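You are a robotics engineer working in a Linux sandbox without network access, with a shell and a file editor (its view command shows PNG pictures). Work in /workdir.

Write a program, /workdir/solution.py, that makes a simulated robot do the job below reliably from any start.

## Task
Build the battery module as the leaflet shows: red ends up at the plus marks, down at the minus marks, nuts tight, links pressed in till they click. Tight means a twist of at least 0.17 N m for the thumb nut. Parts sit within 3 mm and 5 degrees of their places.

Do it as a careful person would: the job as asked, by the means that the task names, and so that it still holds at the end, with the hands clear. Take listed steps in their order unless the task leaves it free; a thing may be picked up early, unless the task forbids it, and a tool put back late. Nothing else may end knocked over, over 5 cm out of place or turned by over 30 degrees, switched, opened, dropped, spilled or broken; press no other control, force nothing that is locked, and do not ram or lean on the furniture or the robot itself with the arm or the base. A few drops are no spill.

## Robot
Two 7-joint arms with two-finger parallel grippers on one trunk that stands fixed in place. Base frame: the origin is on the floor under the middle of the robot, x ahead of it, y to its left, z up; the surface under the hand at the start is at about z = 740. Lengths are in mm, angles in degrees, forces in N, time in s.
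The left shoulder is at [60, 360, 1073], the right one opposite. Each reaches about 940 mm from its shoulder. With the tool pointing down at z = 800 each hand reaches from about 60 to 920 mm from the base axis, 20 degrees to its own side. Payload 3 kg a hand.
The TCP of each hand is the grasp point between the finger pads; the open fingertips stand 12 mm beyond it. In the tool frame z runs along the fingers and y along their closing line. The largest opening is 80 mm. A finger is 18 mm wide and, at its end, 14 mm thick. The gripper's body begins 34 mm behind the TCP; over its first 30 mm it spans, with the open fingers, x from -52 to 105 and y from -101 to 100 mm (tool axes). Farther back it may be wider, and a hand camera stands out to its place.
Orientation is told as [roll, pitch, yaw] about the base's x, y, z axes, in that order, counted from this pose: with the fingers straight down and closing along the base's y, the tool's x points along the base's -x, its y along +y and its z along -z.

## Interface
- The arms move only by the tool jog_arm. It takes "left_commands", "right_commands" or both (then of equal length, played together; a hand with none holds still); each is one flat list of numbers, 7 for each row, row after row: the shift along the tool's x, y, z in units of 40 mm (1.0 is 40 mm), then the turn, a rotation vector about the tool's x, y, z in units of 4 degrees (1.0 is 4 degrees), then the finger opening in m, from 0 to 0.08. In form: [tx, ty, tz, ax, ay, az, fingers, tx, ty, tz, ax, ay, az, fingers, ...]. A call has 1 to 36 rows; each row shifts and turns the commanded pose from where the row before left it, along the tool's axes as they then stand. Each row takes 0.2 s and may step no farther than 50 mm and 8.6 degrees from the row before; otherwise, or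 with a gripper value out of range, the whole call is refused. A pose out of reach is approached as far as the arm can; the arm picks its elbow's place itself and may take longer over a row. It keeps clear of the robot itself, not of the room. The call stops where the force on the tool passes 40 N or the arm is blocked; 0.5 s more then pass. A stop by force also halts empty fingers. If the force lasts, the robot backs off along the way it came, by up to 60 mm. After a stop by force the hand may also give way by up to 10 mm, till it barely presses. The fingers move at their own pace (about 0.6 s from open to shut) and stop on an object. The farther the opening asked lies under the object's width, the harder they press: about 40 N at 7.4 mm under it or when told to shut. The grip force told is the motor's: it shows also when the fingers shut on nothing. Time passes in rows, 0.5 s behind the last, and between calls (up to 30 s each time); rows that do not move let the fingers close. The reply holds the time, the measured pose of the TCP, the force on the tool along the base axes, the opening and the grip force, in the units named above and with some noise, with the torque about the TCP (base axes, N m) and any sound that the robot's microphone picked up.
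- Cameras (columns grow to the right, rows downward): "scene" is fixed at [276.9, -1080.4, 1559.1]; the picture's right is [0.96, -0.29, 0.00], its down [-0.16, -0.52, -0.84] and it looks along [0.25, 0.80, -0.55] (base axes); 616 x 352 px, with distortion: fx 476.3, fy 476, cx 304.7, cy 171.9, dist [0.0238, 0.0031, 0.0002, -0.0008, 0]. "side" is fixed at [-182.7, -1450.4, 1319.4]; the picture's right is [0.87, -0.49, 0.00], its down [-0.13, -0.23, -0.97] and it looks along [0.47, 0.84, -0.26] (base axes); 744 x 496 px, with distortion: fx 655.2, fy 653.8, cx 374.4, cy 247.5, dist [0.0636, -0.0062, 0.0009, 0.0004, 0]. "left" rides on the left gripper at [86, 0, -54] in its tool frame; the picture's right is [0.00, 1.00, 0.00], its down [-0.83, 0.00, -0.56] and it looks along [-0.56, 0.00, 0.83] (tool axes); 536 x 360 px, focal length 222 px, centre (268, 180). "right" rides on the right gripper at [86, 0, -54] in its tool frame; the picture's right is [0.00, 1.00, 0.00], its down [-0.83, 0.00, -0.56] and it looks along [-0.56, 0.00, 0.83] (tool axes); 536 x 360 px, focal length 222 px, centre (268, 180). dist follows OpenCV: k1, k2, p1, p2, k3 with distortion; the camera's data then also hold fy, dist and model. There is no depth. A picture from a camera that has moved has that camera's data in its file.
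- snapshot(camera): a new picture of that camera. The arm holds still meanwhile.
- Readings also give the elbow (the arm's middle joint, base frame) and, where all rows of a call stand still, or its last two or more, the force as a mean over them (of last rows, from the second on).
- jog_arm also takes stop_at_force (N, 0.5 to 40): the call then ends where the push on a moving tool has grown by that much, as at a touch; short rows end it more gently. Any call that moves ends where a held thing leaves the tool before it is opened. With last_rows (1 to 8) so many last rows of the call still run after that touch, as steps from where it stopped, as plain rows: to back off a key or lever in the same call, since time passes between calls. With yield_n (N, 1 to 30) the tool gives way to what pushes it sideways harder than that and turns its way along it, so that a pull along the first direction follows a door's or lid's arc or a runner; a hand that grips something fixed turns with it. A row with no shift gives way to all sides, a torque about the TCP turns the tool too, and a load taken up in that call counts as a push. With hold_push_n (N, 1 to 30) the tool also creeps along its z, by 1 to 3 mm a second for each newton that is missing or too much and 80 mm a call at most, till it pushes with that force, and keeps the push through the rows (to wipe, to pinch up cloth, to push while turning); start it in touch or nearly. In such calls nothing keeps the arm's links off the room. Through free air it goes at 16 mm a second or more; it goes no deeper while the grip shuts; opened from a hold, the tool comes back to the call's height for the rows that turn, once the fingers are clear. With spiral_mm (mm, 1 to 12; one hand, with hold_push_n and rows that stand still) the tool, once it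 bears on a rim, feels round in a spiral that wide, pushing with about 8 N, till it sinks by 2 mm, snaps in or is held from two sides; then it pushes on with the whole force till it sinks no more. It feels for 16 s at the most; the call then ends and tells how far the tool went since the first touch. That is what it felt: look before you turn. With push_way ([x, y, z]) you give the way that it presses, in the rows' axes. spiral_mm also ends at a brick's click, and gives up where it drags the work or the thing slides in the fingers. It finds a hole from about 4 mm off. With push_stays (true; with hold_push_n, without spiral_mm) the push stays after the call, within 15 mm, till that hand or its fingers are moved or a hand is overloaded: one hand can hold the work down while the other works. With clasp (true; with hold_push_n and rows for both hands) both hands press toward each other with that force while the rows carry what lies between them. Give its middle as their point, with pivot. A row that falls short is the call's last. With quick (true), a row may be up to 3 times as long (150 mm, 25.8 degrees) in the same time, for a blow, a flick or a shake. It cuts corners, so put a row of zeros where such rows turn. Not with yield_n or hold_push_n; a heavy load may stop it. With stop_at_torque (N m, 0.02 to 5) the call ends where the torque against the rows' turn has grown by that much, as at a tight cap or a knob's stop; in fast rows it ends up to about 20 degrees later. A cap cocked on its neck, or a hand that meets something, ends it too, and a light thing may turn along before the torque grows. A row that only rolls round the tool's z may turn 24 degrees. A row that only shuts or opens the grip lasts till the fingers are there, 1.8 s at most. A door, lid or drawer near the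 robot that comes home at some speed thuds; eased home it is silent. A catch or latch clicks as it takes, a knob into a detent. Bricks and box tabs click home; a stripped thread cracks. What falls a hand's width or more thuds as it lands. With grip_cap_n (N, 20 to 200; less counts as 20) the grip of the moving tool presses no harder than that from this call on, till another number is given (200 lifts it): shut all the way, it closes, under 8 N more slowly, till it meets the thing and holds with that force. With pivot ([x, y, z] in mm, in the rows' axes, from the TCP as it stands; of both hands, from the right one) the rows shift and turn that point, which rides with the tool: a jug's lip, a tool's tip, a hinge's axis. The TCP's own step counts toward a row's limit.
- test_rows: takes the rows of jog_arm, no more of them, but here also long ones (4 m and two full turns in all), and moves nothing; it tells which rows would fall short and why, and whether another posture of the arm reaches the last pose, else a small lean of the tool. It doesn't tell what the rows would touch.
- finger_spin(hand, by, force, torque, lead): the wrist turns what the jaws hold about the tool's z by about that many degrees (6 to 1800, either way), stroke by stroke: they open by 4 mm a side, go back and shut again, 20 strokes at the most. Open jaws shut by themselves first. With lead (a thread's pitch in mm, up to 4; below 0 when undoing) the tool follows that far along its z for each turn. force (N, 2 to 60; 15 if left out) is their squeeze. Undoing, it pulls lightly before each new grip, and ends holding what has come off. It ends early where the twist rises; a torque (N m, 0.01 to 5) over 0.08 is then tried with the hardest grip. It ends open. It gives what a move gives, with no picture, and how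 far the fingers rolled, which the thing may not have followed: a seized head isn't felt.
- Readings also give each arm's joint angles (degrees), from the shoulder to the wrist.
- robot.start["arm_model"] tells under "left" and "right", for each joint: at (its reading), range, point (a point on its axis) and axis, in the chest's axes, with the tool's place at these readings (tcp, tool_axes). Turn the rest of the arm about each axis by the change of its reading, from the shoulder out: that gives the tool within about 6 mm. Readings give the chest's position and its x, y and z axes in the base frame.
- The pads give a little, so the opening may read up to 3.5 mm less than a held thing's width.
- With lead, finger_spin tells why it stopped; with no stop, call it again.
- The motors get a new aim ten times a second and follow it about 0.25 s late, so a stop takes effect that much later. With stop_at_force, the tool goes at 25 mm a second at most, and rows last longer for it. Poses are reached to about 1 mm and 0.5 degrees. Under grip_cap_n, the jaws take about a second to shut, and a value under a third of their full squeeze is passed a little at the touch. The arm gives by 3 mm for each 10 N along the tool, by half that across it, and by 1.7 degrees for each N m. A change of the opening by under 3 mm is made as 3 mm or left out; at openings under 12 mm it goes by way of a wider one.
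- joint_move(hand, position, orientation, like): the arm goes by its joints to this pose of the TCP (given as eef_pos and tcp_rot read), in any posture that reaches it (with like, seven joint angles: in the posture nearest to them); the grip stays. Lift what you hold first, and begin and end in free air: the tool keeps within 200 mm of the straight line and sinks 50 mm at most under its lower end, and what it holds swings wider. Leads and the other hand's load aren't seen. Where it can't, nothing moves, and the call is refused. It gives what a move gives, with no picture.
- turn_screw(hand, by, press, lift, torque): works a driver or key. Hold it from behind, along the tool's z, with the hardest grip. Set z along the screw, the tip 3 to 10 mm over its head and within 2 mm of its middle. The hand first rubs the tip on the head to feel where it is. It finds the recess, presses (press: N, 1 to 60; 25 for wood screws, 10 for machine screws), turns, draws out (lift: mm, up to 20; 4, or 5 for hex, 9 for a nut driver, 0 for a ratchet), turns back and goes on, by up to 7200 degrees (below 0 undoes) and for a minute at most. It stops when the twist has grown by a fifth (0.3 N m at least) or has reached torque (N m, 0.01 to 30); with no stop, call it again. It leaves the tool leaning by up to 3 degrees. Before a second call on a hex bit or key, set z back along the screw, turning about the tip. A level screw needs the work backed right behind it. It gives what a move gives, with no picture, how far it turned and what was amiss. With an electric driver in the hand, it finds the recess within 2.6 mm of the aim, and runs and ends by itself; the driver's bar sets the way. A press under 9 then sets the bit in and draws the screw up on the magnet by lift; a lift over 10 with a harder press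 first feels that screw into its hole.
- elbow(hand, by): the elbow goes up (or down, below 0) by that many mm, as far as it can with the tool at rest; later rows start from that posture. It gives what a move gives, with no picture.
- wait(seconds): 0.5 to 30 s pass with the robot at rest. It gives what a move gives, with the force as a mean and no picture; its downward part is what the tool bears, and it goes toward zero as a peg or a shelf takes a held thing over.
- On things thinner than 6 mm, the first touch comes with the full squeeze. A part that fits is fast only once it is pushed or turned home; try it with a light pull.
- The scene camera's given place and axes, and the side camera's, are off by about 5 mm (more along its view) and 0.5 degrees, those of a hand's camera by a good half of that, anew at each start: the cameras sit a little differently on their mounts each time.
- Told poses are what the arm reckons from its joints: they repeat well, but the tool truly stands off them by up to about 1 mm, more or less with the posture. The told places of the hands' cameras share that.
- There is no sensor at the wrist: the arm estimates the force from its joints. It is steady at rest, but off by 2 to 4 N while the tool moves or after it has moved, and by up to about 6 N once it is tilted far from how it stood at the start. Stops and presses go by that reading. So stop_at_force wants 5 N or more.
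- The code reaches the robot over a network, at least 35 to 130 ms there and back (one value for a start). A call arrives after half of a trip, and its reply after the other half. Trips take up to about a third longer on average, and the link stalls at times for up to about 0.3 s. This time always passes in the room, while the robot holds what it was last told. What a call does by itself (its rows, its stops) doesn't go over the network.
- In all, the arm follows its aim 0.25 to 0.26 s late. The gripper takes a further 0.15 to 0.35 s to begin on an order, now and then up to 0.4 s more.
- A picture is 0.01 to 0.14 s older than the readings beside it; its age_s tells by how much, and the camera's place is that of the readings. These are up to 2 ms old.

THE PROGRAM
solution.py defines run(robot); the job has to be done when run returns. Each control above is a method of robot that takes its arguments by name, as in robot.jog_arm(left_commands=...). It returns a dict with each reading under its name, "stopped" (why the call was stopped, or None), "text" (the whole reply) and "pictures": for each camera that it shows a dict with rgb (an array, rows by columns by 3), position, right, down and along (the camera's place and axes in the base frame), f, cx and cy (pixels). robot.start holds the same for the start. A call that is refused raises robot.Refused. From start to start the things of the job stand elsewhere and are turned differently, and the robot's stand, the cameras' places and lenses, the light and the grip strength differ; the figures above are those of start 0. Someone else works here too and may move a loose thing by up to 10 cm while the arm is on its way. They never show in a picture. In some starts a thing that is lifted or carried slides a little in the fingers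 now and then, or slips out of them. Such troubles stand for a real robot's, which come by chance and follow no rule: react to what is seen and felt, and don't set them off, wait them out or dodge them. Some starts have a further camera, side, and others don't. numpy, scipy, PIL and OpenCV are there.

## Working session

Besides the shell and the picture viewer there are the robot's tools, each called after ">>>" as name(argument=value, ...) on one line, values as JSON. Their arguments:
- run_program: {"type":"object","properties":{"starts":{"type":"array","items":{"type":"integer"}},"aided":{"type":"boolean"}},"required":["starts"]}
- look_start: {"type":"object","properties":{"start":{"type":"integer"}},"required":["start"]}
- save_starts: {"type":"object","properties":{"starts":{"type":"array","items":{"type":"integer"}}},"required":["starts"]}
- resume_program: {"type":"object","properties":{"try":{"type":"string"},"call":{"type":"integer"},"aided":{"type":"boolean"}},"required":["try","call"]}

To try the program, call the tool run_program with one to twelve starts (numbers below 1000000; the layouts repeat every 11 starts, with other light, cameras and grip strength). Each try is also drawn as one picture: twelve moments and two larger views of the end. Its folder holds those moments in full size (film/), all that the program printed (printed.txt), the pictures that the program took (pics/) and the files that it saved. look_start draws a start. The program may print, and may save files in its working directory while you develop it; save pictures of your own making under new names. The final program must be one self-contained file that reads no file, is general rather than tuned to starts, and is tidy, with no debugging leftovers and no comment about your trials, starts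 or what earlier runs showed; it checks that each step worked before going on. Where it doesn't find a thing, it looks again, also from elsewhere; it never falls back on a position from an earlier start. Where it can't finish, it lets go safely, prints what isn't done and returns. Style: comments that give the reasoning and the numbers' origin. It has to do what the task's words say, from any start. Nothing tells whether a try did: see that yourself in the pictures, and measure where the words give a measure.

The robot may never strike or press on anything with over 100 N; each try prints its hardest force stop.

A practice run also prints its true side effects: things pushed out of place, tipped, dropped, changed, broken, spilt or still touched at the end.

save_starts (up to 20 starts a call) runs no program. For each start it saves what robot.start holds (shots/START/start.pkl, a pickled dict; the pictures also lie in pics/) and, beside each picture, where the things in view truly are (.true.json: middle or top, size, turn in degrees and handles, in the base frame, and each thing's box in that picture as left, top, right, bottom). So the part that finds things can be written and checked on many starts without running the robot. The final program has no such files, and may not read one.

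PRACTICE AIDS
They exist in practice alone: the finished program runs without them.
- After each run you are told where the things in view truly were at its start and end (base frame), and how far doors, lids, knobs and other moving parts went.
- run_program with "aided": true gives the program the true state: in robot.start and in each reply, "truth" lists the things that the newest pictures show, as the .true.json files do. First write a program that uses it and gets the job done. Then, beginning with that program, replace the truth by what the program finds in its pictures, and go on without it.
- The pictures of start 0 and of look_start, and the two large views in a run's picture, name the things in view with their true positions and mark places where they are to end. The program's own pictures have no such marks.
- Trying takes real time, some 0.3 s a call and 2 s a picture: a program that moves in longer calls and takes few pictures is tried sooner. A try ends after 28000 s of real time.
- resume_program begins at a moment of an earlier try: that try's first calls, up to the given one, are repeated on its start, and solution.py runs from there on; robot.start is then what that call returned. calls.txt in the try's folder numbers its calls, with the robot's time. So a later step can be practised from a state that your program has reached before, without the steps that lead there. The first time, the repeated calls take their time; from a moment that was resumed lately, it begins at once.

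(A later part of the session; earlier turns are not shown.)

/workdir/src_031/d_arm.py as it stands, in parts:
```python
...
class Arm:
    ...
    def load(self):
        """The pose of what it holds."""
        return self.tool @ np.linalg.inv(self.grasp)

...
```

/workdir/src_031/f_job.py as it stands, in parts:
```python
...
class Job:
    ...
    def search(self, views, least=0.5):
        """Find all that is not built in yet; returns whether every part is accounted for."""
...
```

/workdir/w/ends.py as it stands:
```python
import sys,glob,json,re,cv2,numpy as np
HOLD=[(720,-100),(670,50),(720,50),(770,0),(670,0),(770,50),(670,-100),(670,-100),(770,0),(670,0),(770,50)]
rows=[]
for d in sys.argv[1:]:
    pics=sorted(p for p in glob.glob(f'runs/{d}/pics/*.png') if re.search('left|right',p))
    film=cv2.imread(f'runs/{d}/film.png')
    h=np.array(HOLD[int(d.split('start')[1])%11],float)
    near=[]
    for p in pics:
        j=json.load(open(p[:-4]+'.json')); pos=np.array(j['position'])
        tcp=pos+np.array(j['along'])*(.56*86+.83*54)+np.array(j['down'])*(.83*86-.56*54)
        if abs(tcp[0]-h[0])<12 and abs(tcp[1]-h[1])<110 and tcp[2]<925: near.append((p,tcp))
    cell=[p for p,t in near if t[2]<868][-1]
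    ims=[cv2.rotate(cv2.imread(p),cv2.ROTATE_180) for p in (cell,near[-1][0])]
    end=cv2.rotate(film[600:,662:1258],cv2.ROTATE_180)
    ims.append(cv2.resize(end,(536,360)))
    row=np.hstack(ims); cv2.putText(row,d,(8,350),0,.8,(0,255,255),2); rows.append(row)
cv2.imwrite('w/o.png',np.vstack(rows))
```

View /workdir/w/o.png

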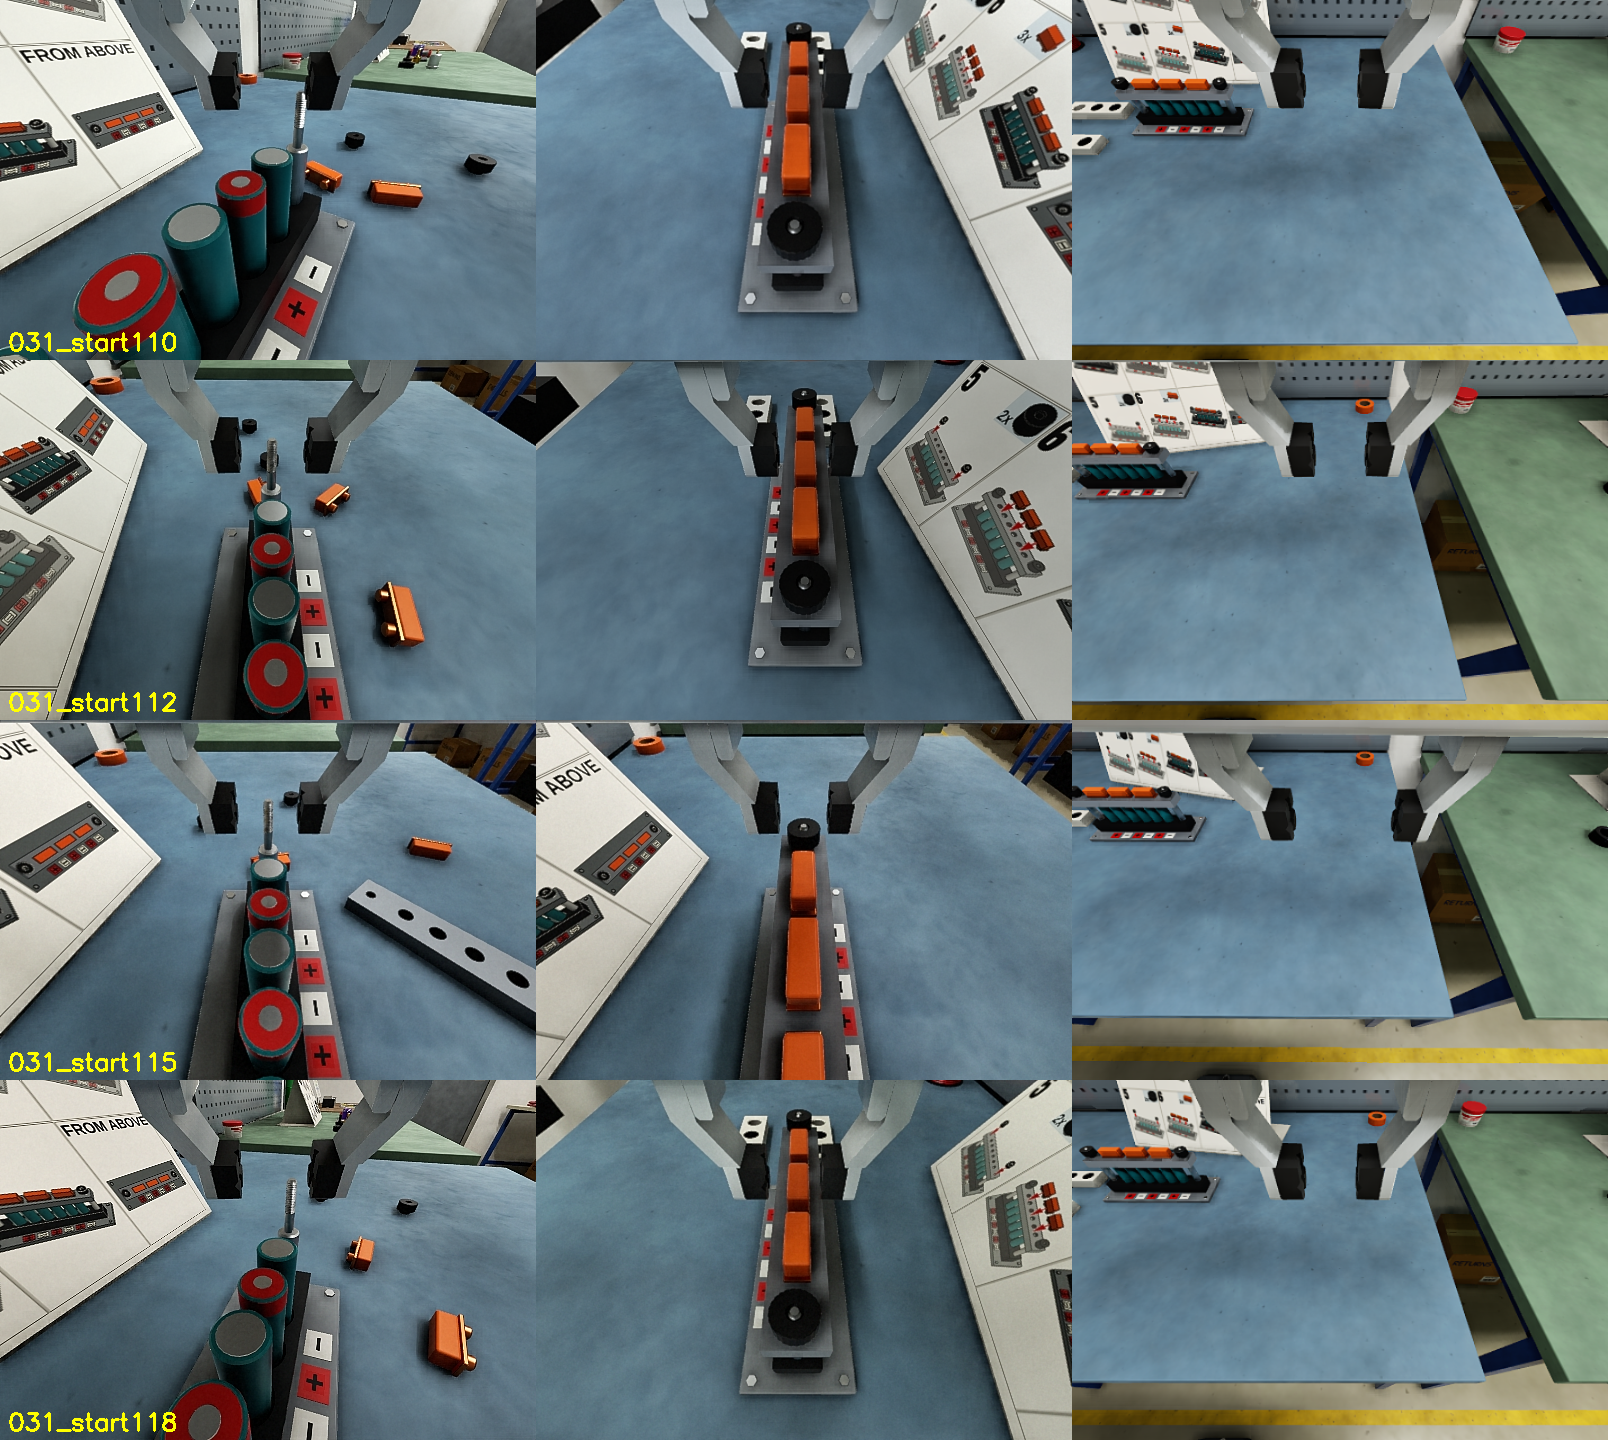

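>>> run_program(starts=[1001,2003,3005,4007,5009,6011,7013,8015,9017,10019,11021])

```text
start 1001: the program ran to its end; ended at 1181 s after 548 calls; force stops 1, the hardest at 40 N; side effects: none; picture: runs/032_start1001/film.png
truly, at the start (base frame, mm): lithium cell middle [820.0, 248.0, 775.0], turned 160.0 degrees; lithium cell middle [818.0, 129.0, 775.0], turned 54.0 degrees; lithium cell middle [640.0, 93.0, 780.0], turned -90.0 degrees; lithium cell middle [750.0, 177.0, 780.0], turned -90.0 degrees; lithium cell middle [789.0, 35.0, 775.0], turned -61.0 degrees; lithium cell middle [750.0, 93.0, 780.0], turned -90.0 degrees; top frame middle [534.0, -29.0, 747.0], turned 40.0 degrees; thumb nut middle [575.0, -384.0, 748.0], turned -82.0 degrees; thumb nut middle [813.0, -242.0, 748.0], turned -20.0 degrees; cell link middle [652.0, -283.0, 748.0], turned -161.0 degrees; cell link middle [723.0, -274.0, 748.0], turned -18.0 degrees; cell link middle [821.0, -191.0, 748.0], turned 180.0 degrees
truly, at the end (base frame, mm): 
link 3-4: the link slipped out of the fingers
The battery module is built.

start 2003: the program ran to its end; ended at 1042 s after 475 calls; force stops 0; side effects: none; picture: runs/032_start2003/film.png
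truly, at the start (base frame, mm): lithium cell middle [444.0, 225.0, 775.0], turned 97.0 degrees; lithium cell middle [586.0, 53.0, 775.0], turned 142.0 degrees; lithium cell middle [590.0, 243.0, 780.0], turned -90.0 degrees; lithium cell middle [700.0, 327.0, 780.0], turned -90.0 degrees; lithium cell middle [560.0, 399.0, 775.0], turned 75.0 degrees; lithium cell middle [700.0, 243.0, 780.0], turned -90.0 degrees; top frame middle [472.0, 162.0, 747.0], turned -7.0 degrees; thumb nut middle [555.0, -235.0, 748.0], turned 19.0 degrees; thumb nut middle [486.0, -241.0, 748.0], turned -80.0 degrees; cell link middle [488.0, 56.0, 748.0], turned 12.0 degrees; cell link middle [552.0, -82.0, 748.0], turned -110.0 degrees; cell link middle [664.0, -170.0, 751.0], turned -62.0 degrees
truly, at the end (base frame, mm): lithium cell middle [670.0, 63.0, 789.0], turned 112.0 degrees; lithium cell middle [670.0, 115.0, 789.0], turned 126.0 degrees; lithium cell middle [670.0, 37.0, 789.0], turned -90.0 degrees; lithium cell middle [670.0, -15.0, 789.0], turned -90.0 degrees; lithium cell middle [670.0, 11.0, 789.0], turned -31.0 degrees; lithium cell middle [670.0, 89.0, 789.0], turned -105.0 degrees; top frame middle [670.0, 50.0, 823.0], turned -90.0 degrees; thumb nut middle [670.0, -48.0, 839.0], turned 80.0 degrees; thumb nut middle [670.0, 148.0, 839.0], turned -120.0 degrees; cell link middle [670.0, -2.0, 836.0], turned -90.0 degrees; cell link middle [670.0, 50.0, 836.0], turned -90.0 degrees; cell link middle [670.0, 102.0, 836.0], turned -90.0 degrees
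cell 5: the cell slipped out of the fingers
The battery module is built.

start 3005: the program ran to its end; ended at 1156 s after 523 calls; force stops 0; side effects: none; picture: runs/032_start3005/film.png
truly, at the start (base frame, mm): lithium cell middle [579.0, 183.0, 775.0], turned -20.0 degrees; lithium cell middle [647.0, 139.0, 775.0], turned -34.0 degrees; lithium cell middle [640.0, 243.0, 780.0], turned -90.0 degrees; lithium cell middle [750.0, 327.0, 780.0], turned -90.0 degrees; lithium cell middle [695.0, 213.0, 775.0], turned -22.0 degrees; lithium cell middle [750.0, 243.0, 780.0], turned -90.0 degrees; top frame middle [476.0, 92.0, 747.0], turned -168.0 degrees; thumb nut middle [752.0, -302.0, 748.0], turned 124.0 degrees; thumb nut middle [720.0, -195.0, 748.0], turned -142.0 degrees; cell link middle [628.0, 13.0, 748.0], turned -98.0 degrees; cell link middle [649.0, -118.0, 748.0], turned 46.0 degrees; cell link middle [729.0, -127.0, 748.0], turned 108.0 degrees; leaflet middle [956.0, -22.0, 873.0], turned -79.0 degrees
truly, at the end (base frame, mm): lithium cell middle [720.0, 11.0, 789.0], turned -38.0 degrees; lithium cell middle [720.0, 115.0, 789.0], turned 11.0 degrees; lithium cell middle [720.0, 37.0, 789.0], turned -69.0 degrees; lithium cell middle [720.0, -15.0, 789.0], turned -90.0 degrees; lithium cell middle [720.0, 63.0, 789.0], turned -7.0 degrees; lithium cell middle [720.0, 89.0, 789.0], turned -105.0 degrees; top frame middle [720.0, 50.0, 823.0], turned -90.0 degrees; thumb nut middle [720.0, 148.0, 839.0], turned -107.0 degrees; thumb nut middle [720.0, -48.0, 839.0], turned -86.0 degrees; cell link middle [720.0, 102.0, 836.0], turned 90.0 degrees; cell link middle [721.0, -2.0, 836.0], turned -89.0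 degrees; cell link middle [720.0, 50.0, 836.0], turned 90.0 degrees
cell 4: the cell slipped out of the fingers
The battery module is built.

start 4007: the program ran to its end; ended at 1067 s after 476 calls; force stops 0; side effects: none; picture: runs/032_start4007/film.png
truly, at the start (base frame, mm): lithium cell middle [668.0, 102.0, 775.0], turned 161.0 degrees; lithium cell middle [778.0, 340.0, 775.0], turned 9.0 degrees; lithium cell middle [690.0, 193.0, 780.0], turned -90.0 degrees; lithium cell middle [800.0, 277.0, 780.0], turned -90.0 degrees; lithium cell middle [901.0, 382.0, 775.0], turned 152.0 degrees; lithium cell middle [800.0, 193.0, 780.0], turned -90.0 degrees; top frame middle [557.0, 83.0, 747.0], turned 77.0 degrees; thumb nut middle [574.0, -154.0, 748.0], turned 107.0 degrees; thumb nut middle [757.0, -268.0, 748.0], turned 12.0 degrees; cell link middle [673.0, -134.0, 748.0], turned 39.0 degrees; cell link middle [669.0, -58.0, 748.0], turned -179.0 degrees; cell link middle [754.0, -161.0, 748.0], turned -153.0 degrees
truly, at the end (base frame, mm): lithium cell middle [770.0, 65.0, 789.0], turned 101.0 degrees; lithium cell middle [770.0, 13.0, 789.0], turned 84.0 degrees; lithium cell middle [770.0, -13.0, 789.0], turned -90.0 degrees; lithium cell middle [770.0, -65.0, 789.0], turned -69.0 degrees; lithium cell middle [770.0, -39.0, 789.0], turned 106.0 degrees; lithium cell middle [770.0, 39.0, 789.0], turned -135.0 degrees; top frame middle [770.0, 0.0, 823.0], turned 90.0 degrees; thumb nut middle [770.0, 98.0, 839.0], turned -20.0 degrees; thumb nut middle [770.0, -98.0, 839.0], turned 70.0 degrees; cell link middle [770.0, -52.0, 836.0], turned 90.0 degrees; cell link middle [770.0, 52.0, 836.0], turned 90.0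 degrees; cell link middle [770.0, 0.0, 836.0], turned -90.0 degrees
The battery module is built.

start 5009: the program ran to its end; ended at 1522 s after 778 calls; force stops 0; side effects: none; picture: runs/032_start5009/film.png
truly, at the start (base frame, mm): lithium cell middle [761.0, 28.0, 775.0], turned 56.0 degrees; lithium cell middle [524.0, 124.0, 775.0], turned 104.0 degrees; lithium cell middle [590.0, 193.0, 780.0], turned -90.0 degrees; lithium cell middle [700.0, 277.0, 780.0], turned -90.0 degrees; lithium cell middle [761.0, 137.0, 775.0], turned -43.0 degrees; lithium cell middle [700.0, 193.0, 780.0], turned -90.0 degrees; top frame middle [500.0, -53.0, 747.0], turned -128.0 degrees; thumb nut middle [715.0, -323.0, 748.0], turned -179.0 degrees; thumb nut middle [767.0, -218.0, 748.0], turned 53.0 degrees; cell link middle [470.0, -191.0, 748.0], turned -103.0 degrees; cell link middle [624.0, -209.0, 751.0], turned -110.0 degrees; cell link middle [712.0, -163.0, 748.0], turned 97.0 degrees
truly, at the end (base frame, mm): 
cell 1: the cell slipped out of the fingers
cell 1: the right arm did not get through: stopped in row 4 (right hand): the held thing left the tool; the commanded pose is now the measured one
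cell 1: the cell slipped out of the fingers
cell 1: the left arm did not get through: stopped in row 27 (left hand): the held thing left the tool; the commanded pose is now the measured one
cell 1: the cell slipped out of the fingers
cell 1: the cell slipped out of the fingers
cell 1: the cell slipped out of the fingers
link 5-6: the link slipped out of the fingers
The battery module is built.

start 6011: the program ran to its end; ended at 1208 s after 523 calls; force stops 0; side effects: none; picture: runs/032_start6011/film.png
truly, at the start (base frame, mm): lithium cell middle [638.0, 202.0, 775.0], turned -38.0 degrees; lithium cell middle [760.0, 213.0, 775.0], turned 88.0 degrees; lithium cell middle [690.0, 243.0, 780.0], turned -90.0 degrees; lithium cell middle [800.0, 327.0, 780.0], turned -90.0 degrees; lithium cell middle [857.0, 149.0, 775.0], turned 112.0 degrees; lithium cell middle [800.0, 243.0, 780.0], turned -90.0 degrees; top frame middle [607.0, 11.0, 747.0], turned -47.0 degrees; thumb nut middle [731.0, -284.0, 748.0], turned 115.0 degrees; thumb nut middle [855.0, -208.0, 748.0], turned 53.0 degrees; cell link middle [572.0, -147.0, 748.0], turned 159.0 degrees; cell link middle [767.0, -117.0, 748.0], turned -167.0 degrees; cell link middle [859.0, -1.0, 748.0], turned 73.0 degrees
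truly, at the end (base frame, mm): lithium cell middle [770.0, 11.0, 789.0], turned 13.0 degrees; lithium cell middle [770.0, 63.0, 789.0], turned 157.0 degrees; lithium cell middle [770.0, 37.0, 789.0], turned -84.0 degrees; lithium cell middle [770.0, -15.0, 789.0], turned -89.0 degrees; lithium cell middle [770.0, 115.0, 789.0], turned 171.0 degrees; lithium cell middle [770.0, 89.0, 789.0], turned -135.0 degrees; top frame middle [770.0, 50.0, 823.0], turned -90.0 degrees; thumb nut middle [770.0, 148.0, 839.0], turned 9.0 degrees; thumb nut middle [770.0, -48.0, 839.0], turned 97.0 degrees; cell link middle [770.0, 50.0, 836.0], turned -90.0 degrees; cell link middle [770.0, 102.0, 836.0], turned -90.0 degrees; cell link middle [770.0, -2.0, 836.0], turned -89.0 degrees
The battery module is built.

start 7013: the program ran to its end; ended at 1211 s after 583 calls; force stops 0; side effects: none; picture: runs/032_start7013/film.png
truly, at the start (base frame, mm): lithium cell middle [496.0, -121.0, 775.0], turned -82.0 degrees; lithium cell middle [801.0, 97.0, 775.0], turned 43.0 degrees; lithium cell middle [590.0, 93.0, 780.0], turned -90.0 degrees; lithium cell middle [700.0, 177.0, 780.0], turned -90.0 degrees; lithium cell middle [553.0, 42.0, 775.0], turned -167.0 degrees; lithium cell middle [700.0, 93.0, 780.0], turned -90.0 degrees; top frame middle [756.0, -192.0, 747.0], turned 94.0 degrees; thumb nut middle [447.0, -261.0, 748.0], turned 93.0 degrees; thumb nut middle [589.0, -376.0, 748.0], turned -87.0 degrees; cell link middle [469.0, -196.0, 748.0], turned 159.0 degrees; cell link middle [667.0, -321.0, 748.0], turned 166.0 degrees; cell link middle [610.0, -255.0, 748.0], turned -62.0 degrees
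truly, at the end (base frame, mm): lithium cell middle [670.0, -138.0, 789.0], turned 38.0 degrees; lithium cell middle [670.0, -35.0, 789.0], turned 88.0 degrees; lithium cell middle [671.0, -113.0, 789.0], turned 0.0 degrees; lithium cell middle [670.0, -165.0, 789.0], turned -71.0 degrees; lithium cell middle [670.0, -87.0, 789.0], turned 162.0 degrees; lithium cell middle [670.0, -61.0, 789.0], turned -131.0 degrees; top frame middle [670.0, -100.0, 823.0], turned 90.0 degrees; thumb nut middle [670.0, -2.0, 839.0], turned 76.0 degrees; thumb nut middle [670.0, -198.0, 839.0], turned -117.0 degrees; cell link middle [670.0, -100.0, 836.0], turned -90.0 degrees; cell link middle [670.0, -152.0, 836.0], turned -90.0 degrees; cell link middle [670.0, -48.0, 836.0], turned 90.0 degrees
cell 2: the cell slipped out of the fingers
cell 6: the cell slipped out of the fingers
The battery module is built.

start 8015: the program ran to its end; ended at 1043 s after 466 calls; force stops 0; side effects: none; picture: runs/032_start8015/film.png
truly, at the start (base frame, mm): lithium cell middle [769.0, 44.0, 775.0], turned -156.0 degrees; lithium cell middle [488.0, 55.0, 775.0], turned -154.0 degrees; lithium cell middle [590.0, 93.0, 780.0], turned -90.0 degrees; lithium cell middle [700.0, 177.0, 780.0], turned -90.0 degrees; lithium cell middle [750.0, -65.0, 775.0], turned 117.0 degrees; lithium cell middle [700.0, 93.0, 780.0], turned -90.0 degrees; top frame middle [463.0, -93.0, 747.0], turned -83.0 degrees; thumb nut middle [599.0, -379.0, 748.0], turned 17.0 degrees; thumb nut middle [781.0, -369.0, 748.0], turned 98.0 degrees; cell link middle [482.0, -313.0, 748.0], turned -176.0 degrees; cell link middle [580.0, -218.0, 748.0], turned 25.0 degrees; cell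 link middle [759.0, -119.0, 748.0], turned -153.0 degrees
truly, at the end (base frame, mm): 
The battery module is built.

start 9017: the program ran to its end; ended at 1086 s after 484 calls; force stops 0; side effects: none; picture: runs/032_start9017/film.png
truly, at the start (base frame, mm): lithium cell middle [865.0, 114.0, 775.0], turned -84.0 degrees; lithium cell middle [603.0, 282.0, 775.0], turned -114.0 degrees; lithium cell middle [690.0, 193.0, 780.0], turned -90.0 degrees; lithium cell middle [800.0, 277.0, 780.0], turned -90.0 degrees; lithium cell middle [949.0, 277.0, 775.0], turned 59.0 degrees; lithium cell middle [800.0, 193.0, 780.0], turned -90.0 degrees; top frame middle [599.0, 80.0, 747.0], turned 110.0 degrees; thumb nut middle [758.0, -338.0, 748.0], turned 41.0 degrees; thumb nut middle [633.0, -324.0, 748.0], turned -77.0 degrees; cell link middle [649.0, -92.0, 748.0], turned 74.0 degrees; cell link middle [705.0, -185.0, 748.0], turned -100.0 degrees; cell link middle [869.0, -163.0, 748.0], turned -49.0 degrees
truly, at the end (base frame, mm): 
The battery module is built.

start 10019: the program ran to its end; ended at 1317 s after 609 calls; force stops 1, the hardest at 40 N; side effects: none; picture: runs/032_start10019/film.png
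truly, at the start (base frame, mm): lithium cell middle [753.0, -6.0, 775.0], turned -2.0 degrees; lithium cell middle [584.0, 77.0, 775.0], turned 101.0 degrees; lithium cell middle [590.0, 193.0, 780.0], turned -90.0 degrees; lithium cell middle [700.0, 277.0, 780.0], turned -90.0 degrees; lithium cell middle [414.0, 210.0, 775.0], turned -47.0 degrees; lithium cell middle [700.0, 193.0, 780.0], turned -90.0 degrees; top frame middle [486.0, -19.0, 747.0], turned 104.0 degrees; thumb nut middle [447.0, -174.0, 748.0], turned -41.0 degrees; thumb nut middle [757.0, -336.0, 748.0], turned -152.0 degrees; cell link middle [595.0, -256.0, 748.0], turned 54.0 degrees; cell link middle [632.0, -174.0, 748.0], turned -153.0 degrees; cell link middle [754.0, -146.0, 748.0], turned 156.0 degrees; leaflet middle [922.0, -82.0, 873.0], turned -98.0 degrees
truly, at the end (base frame, mm): lithium cell middle [670.0, 66.0, 789.0], turned 57.0 degrees; lithium cell middle [670.0, 13.0, 789.0], turned 26.0 degrees; lithium cell middle [670.0, 39.0, 789.0], turned 134.0 degrees; lithium cell middle [670.0, -13.0, 789.0], turned 135.0 degrees; lithium cell middle [670.0, -39.0, 789.0], turned -47.0 degrees; lithium cell middle [670.0, -65.0, 789.0], turned -102.0 degrees; top frame middle [671.0, 0.0, 823.0], turned 90.0 degrees; thumb nut middle [670.0, -98.0, 839.0], turned 12.0 degrees; thumb nut middle [670.0, 98.0, 839.0], turned 176.0 degrees; cell link middle [671.0, 0.0, 836.0], turned -90.0 degrees; cell link middle [671.0, 52.0, 836.0], turned -90.0 degrees; cell link middle [671.0, -52.0, 836.0], turned -90.0 degrees
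cell 2: the cell slipped out of the fingers
cell 2: the cell slipped out of the fingers
The battery module is built.

start 11021: the program ran to its end; ended at 1432 s after 678 calls; force stops 0; side effects: none; picture: runs/032_start11021/film.png
truly, at the start (base frame, mm): lithium cell middle [859.0, 187.0, 775.0], turned 21.0 degrees; lithium cell middle [583.0, 335.0, 775.0], turned 177.0 degrees; lithium cell middle [690.0, 243.0, 780.0], turned -90.0 degrees; lithium cell middle [800.0, 327.0, 780.0], turned -90.0 degrees; lithium cell middle [746.0, 254.0, 775.0], turned -78.0 degrees; lithium cell middle [800.0, 243.0, 780.0], turned -90.0 degrees; top frame middle [509.0, 87.0, 747.0], turned -41.0 degrees; thumb nut middle [625.0, -251.0, 748.0], turned -166.0 degrees; thumb nut middle [770.0, -172.0, 748.0], turned -131.0 degrees; cell link middle [540.0, -75.0, 748.0], turned -10.0 degrees; cell link middle [678.0, -164.0, 748.0], turned 158.0 degrees; cell link middle [709.0, -101.0, 748.0], turned -21.0 degrees
truly, at the end (base frame, mm): lithium cell middle [770.0, 115.0, 789.0], turned 66.0 degrees; lithium cell middle [770.0, 11.0, 789.0], turned 152.0 degrees; lithium cell middle [770.0, 37.0, 789.0], turned 180.0 degrees; lithium cell middle [770.0, -15.0, 789.0], turned -90.0 degrees; lithium cell middle [770.0, 64.0, 789.0], turned 28.0 degrees; lithium cell middle [770.0, 89.0, 789.0], turned -135.0 degrees; top frame middle [770.0, 50.0, 823.0], turned -90.0 degrees; thumb nut middle [770.0, 148.0, 839.0], turned -48.0 degrees; thumb nut middle [770.0, -48.0, 839.0], turned -78.0 degrees; cell link middle [770.0, -2.0, 836.0], turned -90.0 degrees; cell link middle [770.0, 50.0, 836.0], turned 90.0 degrees; cell link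 middle [770.0, 102.0, 836.0], turned 90.0 degrees
cell 5: the cell slipped out of the fingers
cell 4: the cell slipped out of the fingers
link 1-2: the link slipped out of the fingers
The battery module is built.
```

```bash
cd /workdir; export OMP_NUM_THREADS=1; python w/ends.py 032_start1001 032_start5009 032_start8015 032_start9017; for d in 032_start1001 032_start10019; do echo $d; grep -v 'jog_arm$\|snapshot$\|elbow$\|test_rows$\|joint_move$' runs/$d/calls.txt | cut -c1-220 | head -60; done
```

```text
032_start1001
282 529.7 s finger_spin
284 583.2 s finger_spin
286 636.3 s finger_spin
323 751.4 s finger_spin
325 805.1 s finger_spin
327 865.5 s finger_spin
032_start10019
416 744.1 s finger_spin
418 797.6 s finger_spin
420 857.6 s finger_spin
455 962.3 s finger_spin
457 1016.1 s finger_spin
459 1076.8 s finger_spin
```

View /workdir/w/o.png

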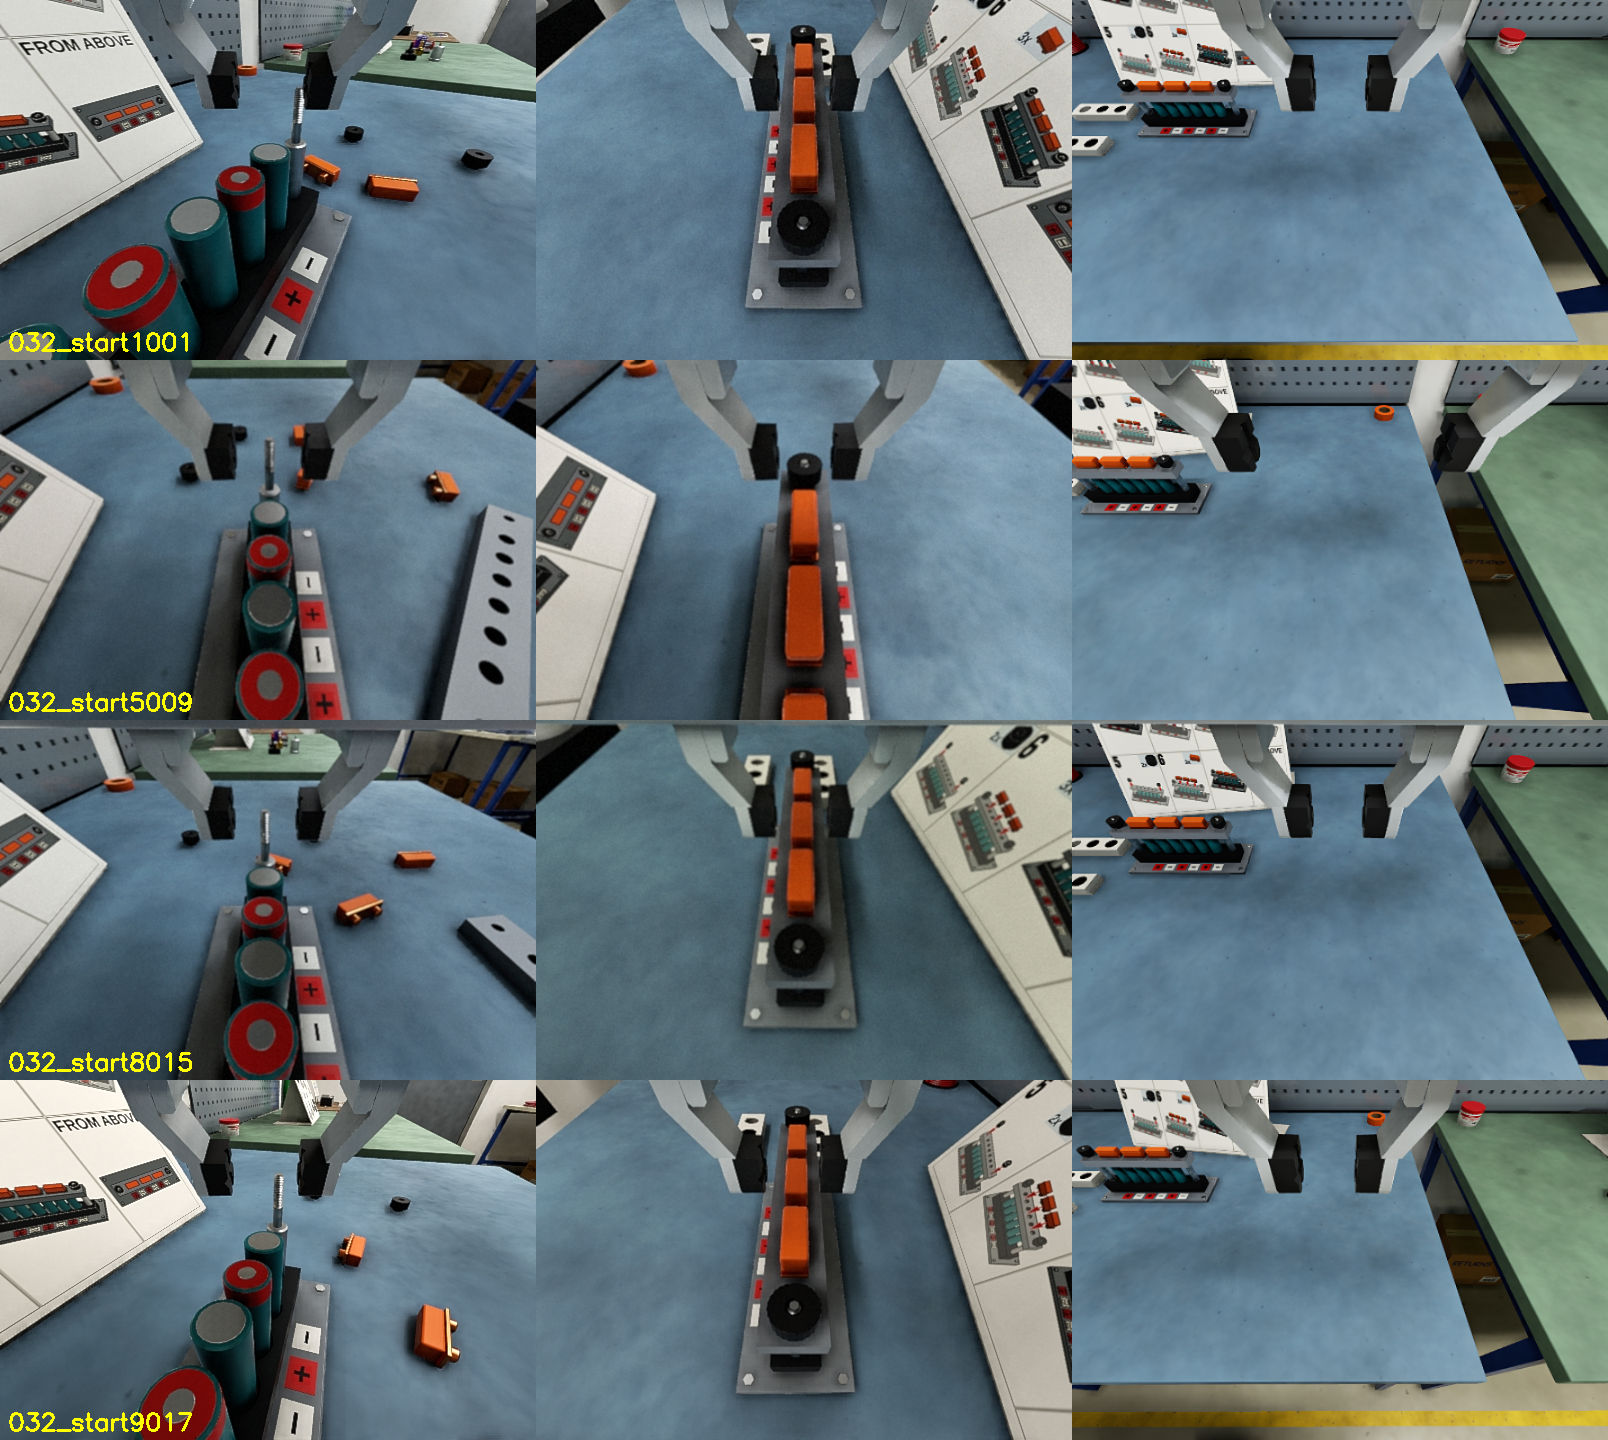

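```bash
cd /workdir; export OMP_NUM_THREADS=1; cat > w/lst.py <<'E'
import sys,glob,json,re,numpy as np
d=sys.argv[1]
for p in sorted(glob.glob(f'runs/{d}/pics/*.json')):
    if not re.search('left|right',p): continue
    j=json.load(open(p)); a,dn=np.array(j['along']),np.array(j['down'])
    tcp=np.array(j['position'])+a*(.56*86+.83*54)+dn*(.83*86-.56*54); z=.83*a-.56*dn
    print(p.split('/')[-1][:-5],tcp.round().astype(int).tolist(),'lean %.0f'%np.degrees(np.arccos(-z[2]/np.linalg.norm(z))),end=' | ')
E
python w/lst.py 032_start5009
```

```text
000_left [561, 227, 1129] lean 0 | 000_right [513, -156, 1108] lean 0 | 008_right [520, -350, 999] lean 22 | 013_right [760, -330, 980] lean 10 | 018_right [661, -91, 980] lean 10 | 022_right [501, -151, 1000] lean 10 | 031_left [520, 349, 1000] lean 22 | 036_left [759, 329, 979] lean 10 | 040_left [660, 90, 980] lean 10 | 045_left [500, 149, 1000] lean 10 | 055_right [646, -46, 885] lean 0 | 059_right [646, -46, 885] lean 0 | 065_right [646, -46, 886] lean 0 | 074_left [646, 44, 884] lean 0 | 078_left [645, 43, 885] lean 0 | 084_left [645, 43, 884] lean 0 | 095_right [717, -178, 799] lean 0 | 114_right [760, 26, 848] lean 18 | 129_right [520, -351, 1000] lean 22 | 134_right [760, -330, 979] lean 10 | 138_right [661, -91, 979] lean 10 | 142_right [502, -150, 999] lean 10 | 150_left [520, 351, 998] lean 22 | 155_left [759, 330, 978] lean 10 | 159_left [660, 91, 979] lean 10 | 163_left [501, 151, 999] lean 10 | 174_right [770, -11, 803] lean 12 | 189_right [521, -349, 999] lean 22 | 194_right [761, -330, 980] lean 10 | 198_right [661, -90, 980] lean 10 | 202_right [501, -150, 999] lean 10 | 210_left [520, 351, 999] lean 22 | 214_left [760, 330, 979] lean 10 | 218_left [659, 90, 979] lean 10 | 223_left [500, 151, 998] lean 10 | 229_left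 [765, 3, 800] lean 12 | 244_right [521, -350, 1000] lean 22 | 248_right [760, -329, 980] lean 10 | 253_right [661, -90, 980] lean 10 | 257_right [500, -150, 999] lean 10 | 264_left [519, 351, 998] lean 22 | 268_left [760, 331, 979] lean 10 | 273_left [660, 91, 979] lean 10 | 277_left [499, 151, 999] lean 10 | 283_left [717, 359, 799] lean 1 | 290_left [660, 370, 793] lean 0 | 301_left [660, 428, 800] lean 15 | 315_right [521, -350, 1000] lean 22 | 319_right [761, -330, 980] lean 10 | 323_right [661, -91, 980] lean 10 | 327_right [501, -150, 1000] lean 10 | 335_left [520, 350, 999] lean 22 | 339_left [760, 331, 979] lean 10 | 343_left [660, 91, 978] lean 10 | 347_left [500, 151, 998] lean 10 | 353_left [685, 388, 800] lean 15 | 360_left [659, 406, 823] lean 75 | 371_left [760, 136, 849] lean 6 | 384_right [521, -350, 999] lean 22 | 388_right [760, -330, 979] lean 10 | 393_right [661, -91, 980] lean 10 | 397_right [501, -150, 1000] lean 10 | 404_left [519, 351, 999] lean 21 | 408_left [759, 330, 979] lean 10 | 412_left [660, 91, 978] lean 9 | 416_left [500, 150, 999] lean 10 | 422_left [764, 64, 801] lean 3 | 429_left [422, 41, 796] lean 26 | 440_left [419, 9, 801] lean 36 | 447_left [423, 45, 843] lean 54 | 457_left [523, 123, 848] lean 6 | 464_left [669, 64, 848] lean 6 | 473_left [669, 64, 859] lean 6 | 478_left [419, 39, 849] lean 0 | 485_left [670, 13, 848] lean 0 | 493_left [669, 12, 862] lean 0 | 499_left [661, 399, 848] lean 0 | 507_left [670, -39, 848] lean 0 | 515_left [669, -40, 862] lean 0 | 520_left [699, 192, 853] lean 0 | 528_left [670, 38, 849] lean 0 | 536_left [669, 39, 860] lean 0 | 541_left [590, 193, 853] lean 0 | 548_left [670, -14, 847] lean 0 | 557_left [669, -13, 859] lean 0 | 562_left [699, 277, 852] lean 6 | 569_left [669, -65, 847] lean 6 | 578_left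 [669, -65, 860] lean 6 | 583_left [499, -53, 798] lean 0 | 591_left [670, -1, 874] lean 0 | 599_left [670, -1, 873] lean 0 | 607_right [767, -220, 800] lean 0 | 614_right [669, -99, 876] lean 0 | 642_right [670, -99, 886] lean 0 | 647_right [715, -324, 801] lean 0 | 654_right [669, 98, 877] lean 0 | 680_right [671, 96, 888] lean 0 | 685_right [626, -211, 806] lean 0 | 701_right [671, 51, 888] lean 0 | 709_left [454, -189, 802] lean 27 | 726_left [459, 0, 805] lean 0 | 742_left [670, -2, 888] lean 0 | 750_right [633, -320, 802] lean 33 | 767_right [660, -241, 806] lean 0 | 780_right [521, -350, 999] lean 22 | 784_right [761, -330, 979] lean 10 | 788_right [660, -91, 980] lean 10 | 792_right [501, -151, 999] lean 10 | 799_left [520, 350, 999] lean 22 | 803_left [759, 331, 978] lean 10 | 807_left [661, 90, 979] lean 10 | 811_left [500, 151, 999] lean 10 | 817_left [593, -149, 805] lean 1 | 834_left [669, -53, 889] lean 0 | 
```

```bash
cd /workdir; export OMP_NUM_THREADS=1; cat > w/pm.py <<'E'
import sys,glob,cv2,numpy as np
d,cols=sys.argv[1],int(sys.argv[2]); ims=[]
for n in sys.argv[3:]:
    p=glob.glob(f'runs/{d}/pics/{int(n):03d}_*.png')[0]; im=cv2.rotate(cv2.imread(p),cv2.ROTATE_180); cv2.putText(im,n,(8,350),0,.8,(0,255,255),2); ims.append(im)
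while len(ims)%cols: ims.append(0*ims[0])
cv2.imwrite('w/o.png',np.vstack([np.hstack(ims[i:i+cols]) for i in range(0,len(ims),cols)]))
E
python w/pm.py 032_start5009 3 114 174 229 283 290 301 353 360 371 422 429 440; sed -n '100,125p' runs/032_start5009/calls.txt | tr '\n' ';'
```

```text
100 171.9 s elbow;101 177.4 s jog_arm;102 178.3 s joint_move;103 179.2 s elbow;104 180.0 s jog_arm;105 182.7 s jog_arm;106 182.8 s snapshot;107 183.8 s elbow;108 184.7 s jog_arm;109 187.3 s jog_arm;110 187.4 s snapshot;111 188.3 s elbow;112 189.3 s jog_arm;113 192.2 s jog_arm;114 192.2 s snapshot;115 193.2 s elbow;116 194.9 s jog_arm;117 196.9 s jog_arm;118 197.0 s snapshot;119 197.9 s elbow;120 201.1 s jog_arm;121 202.1 s joint_move;122 203.0 s elbow;123 203.8 s jog_arm;124 205.8 s jog_arm;125 205.9 s snapshot;
```

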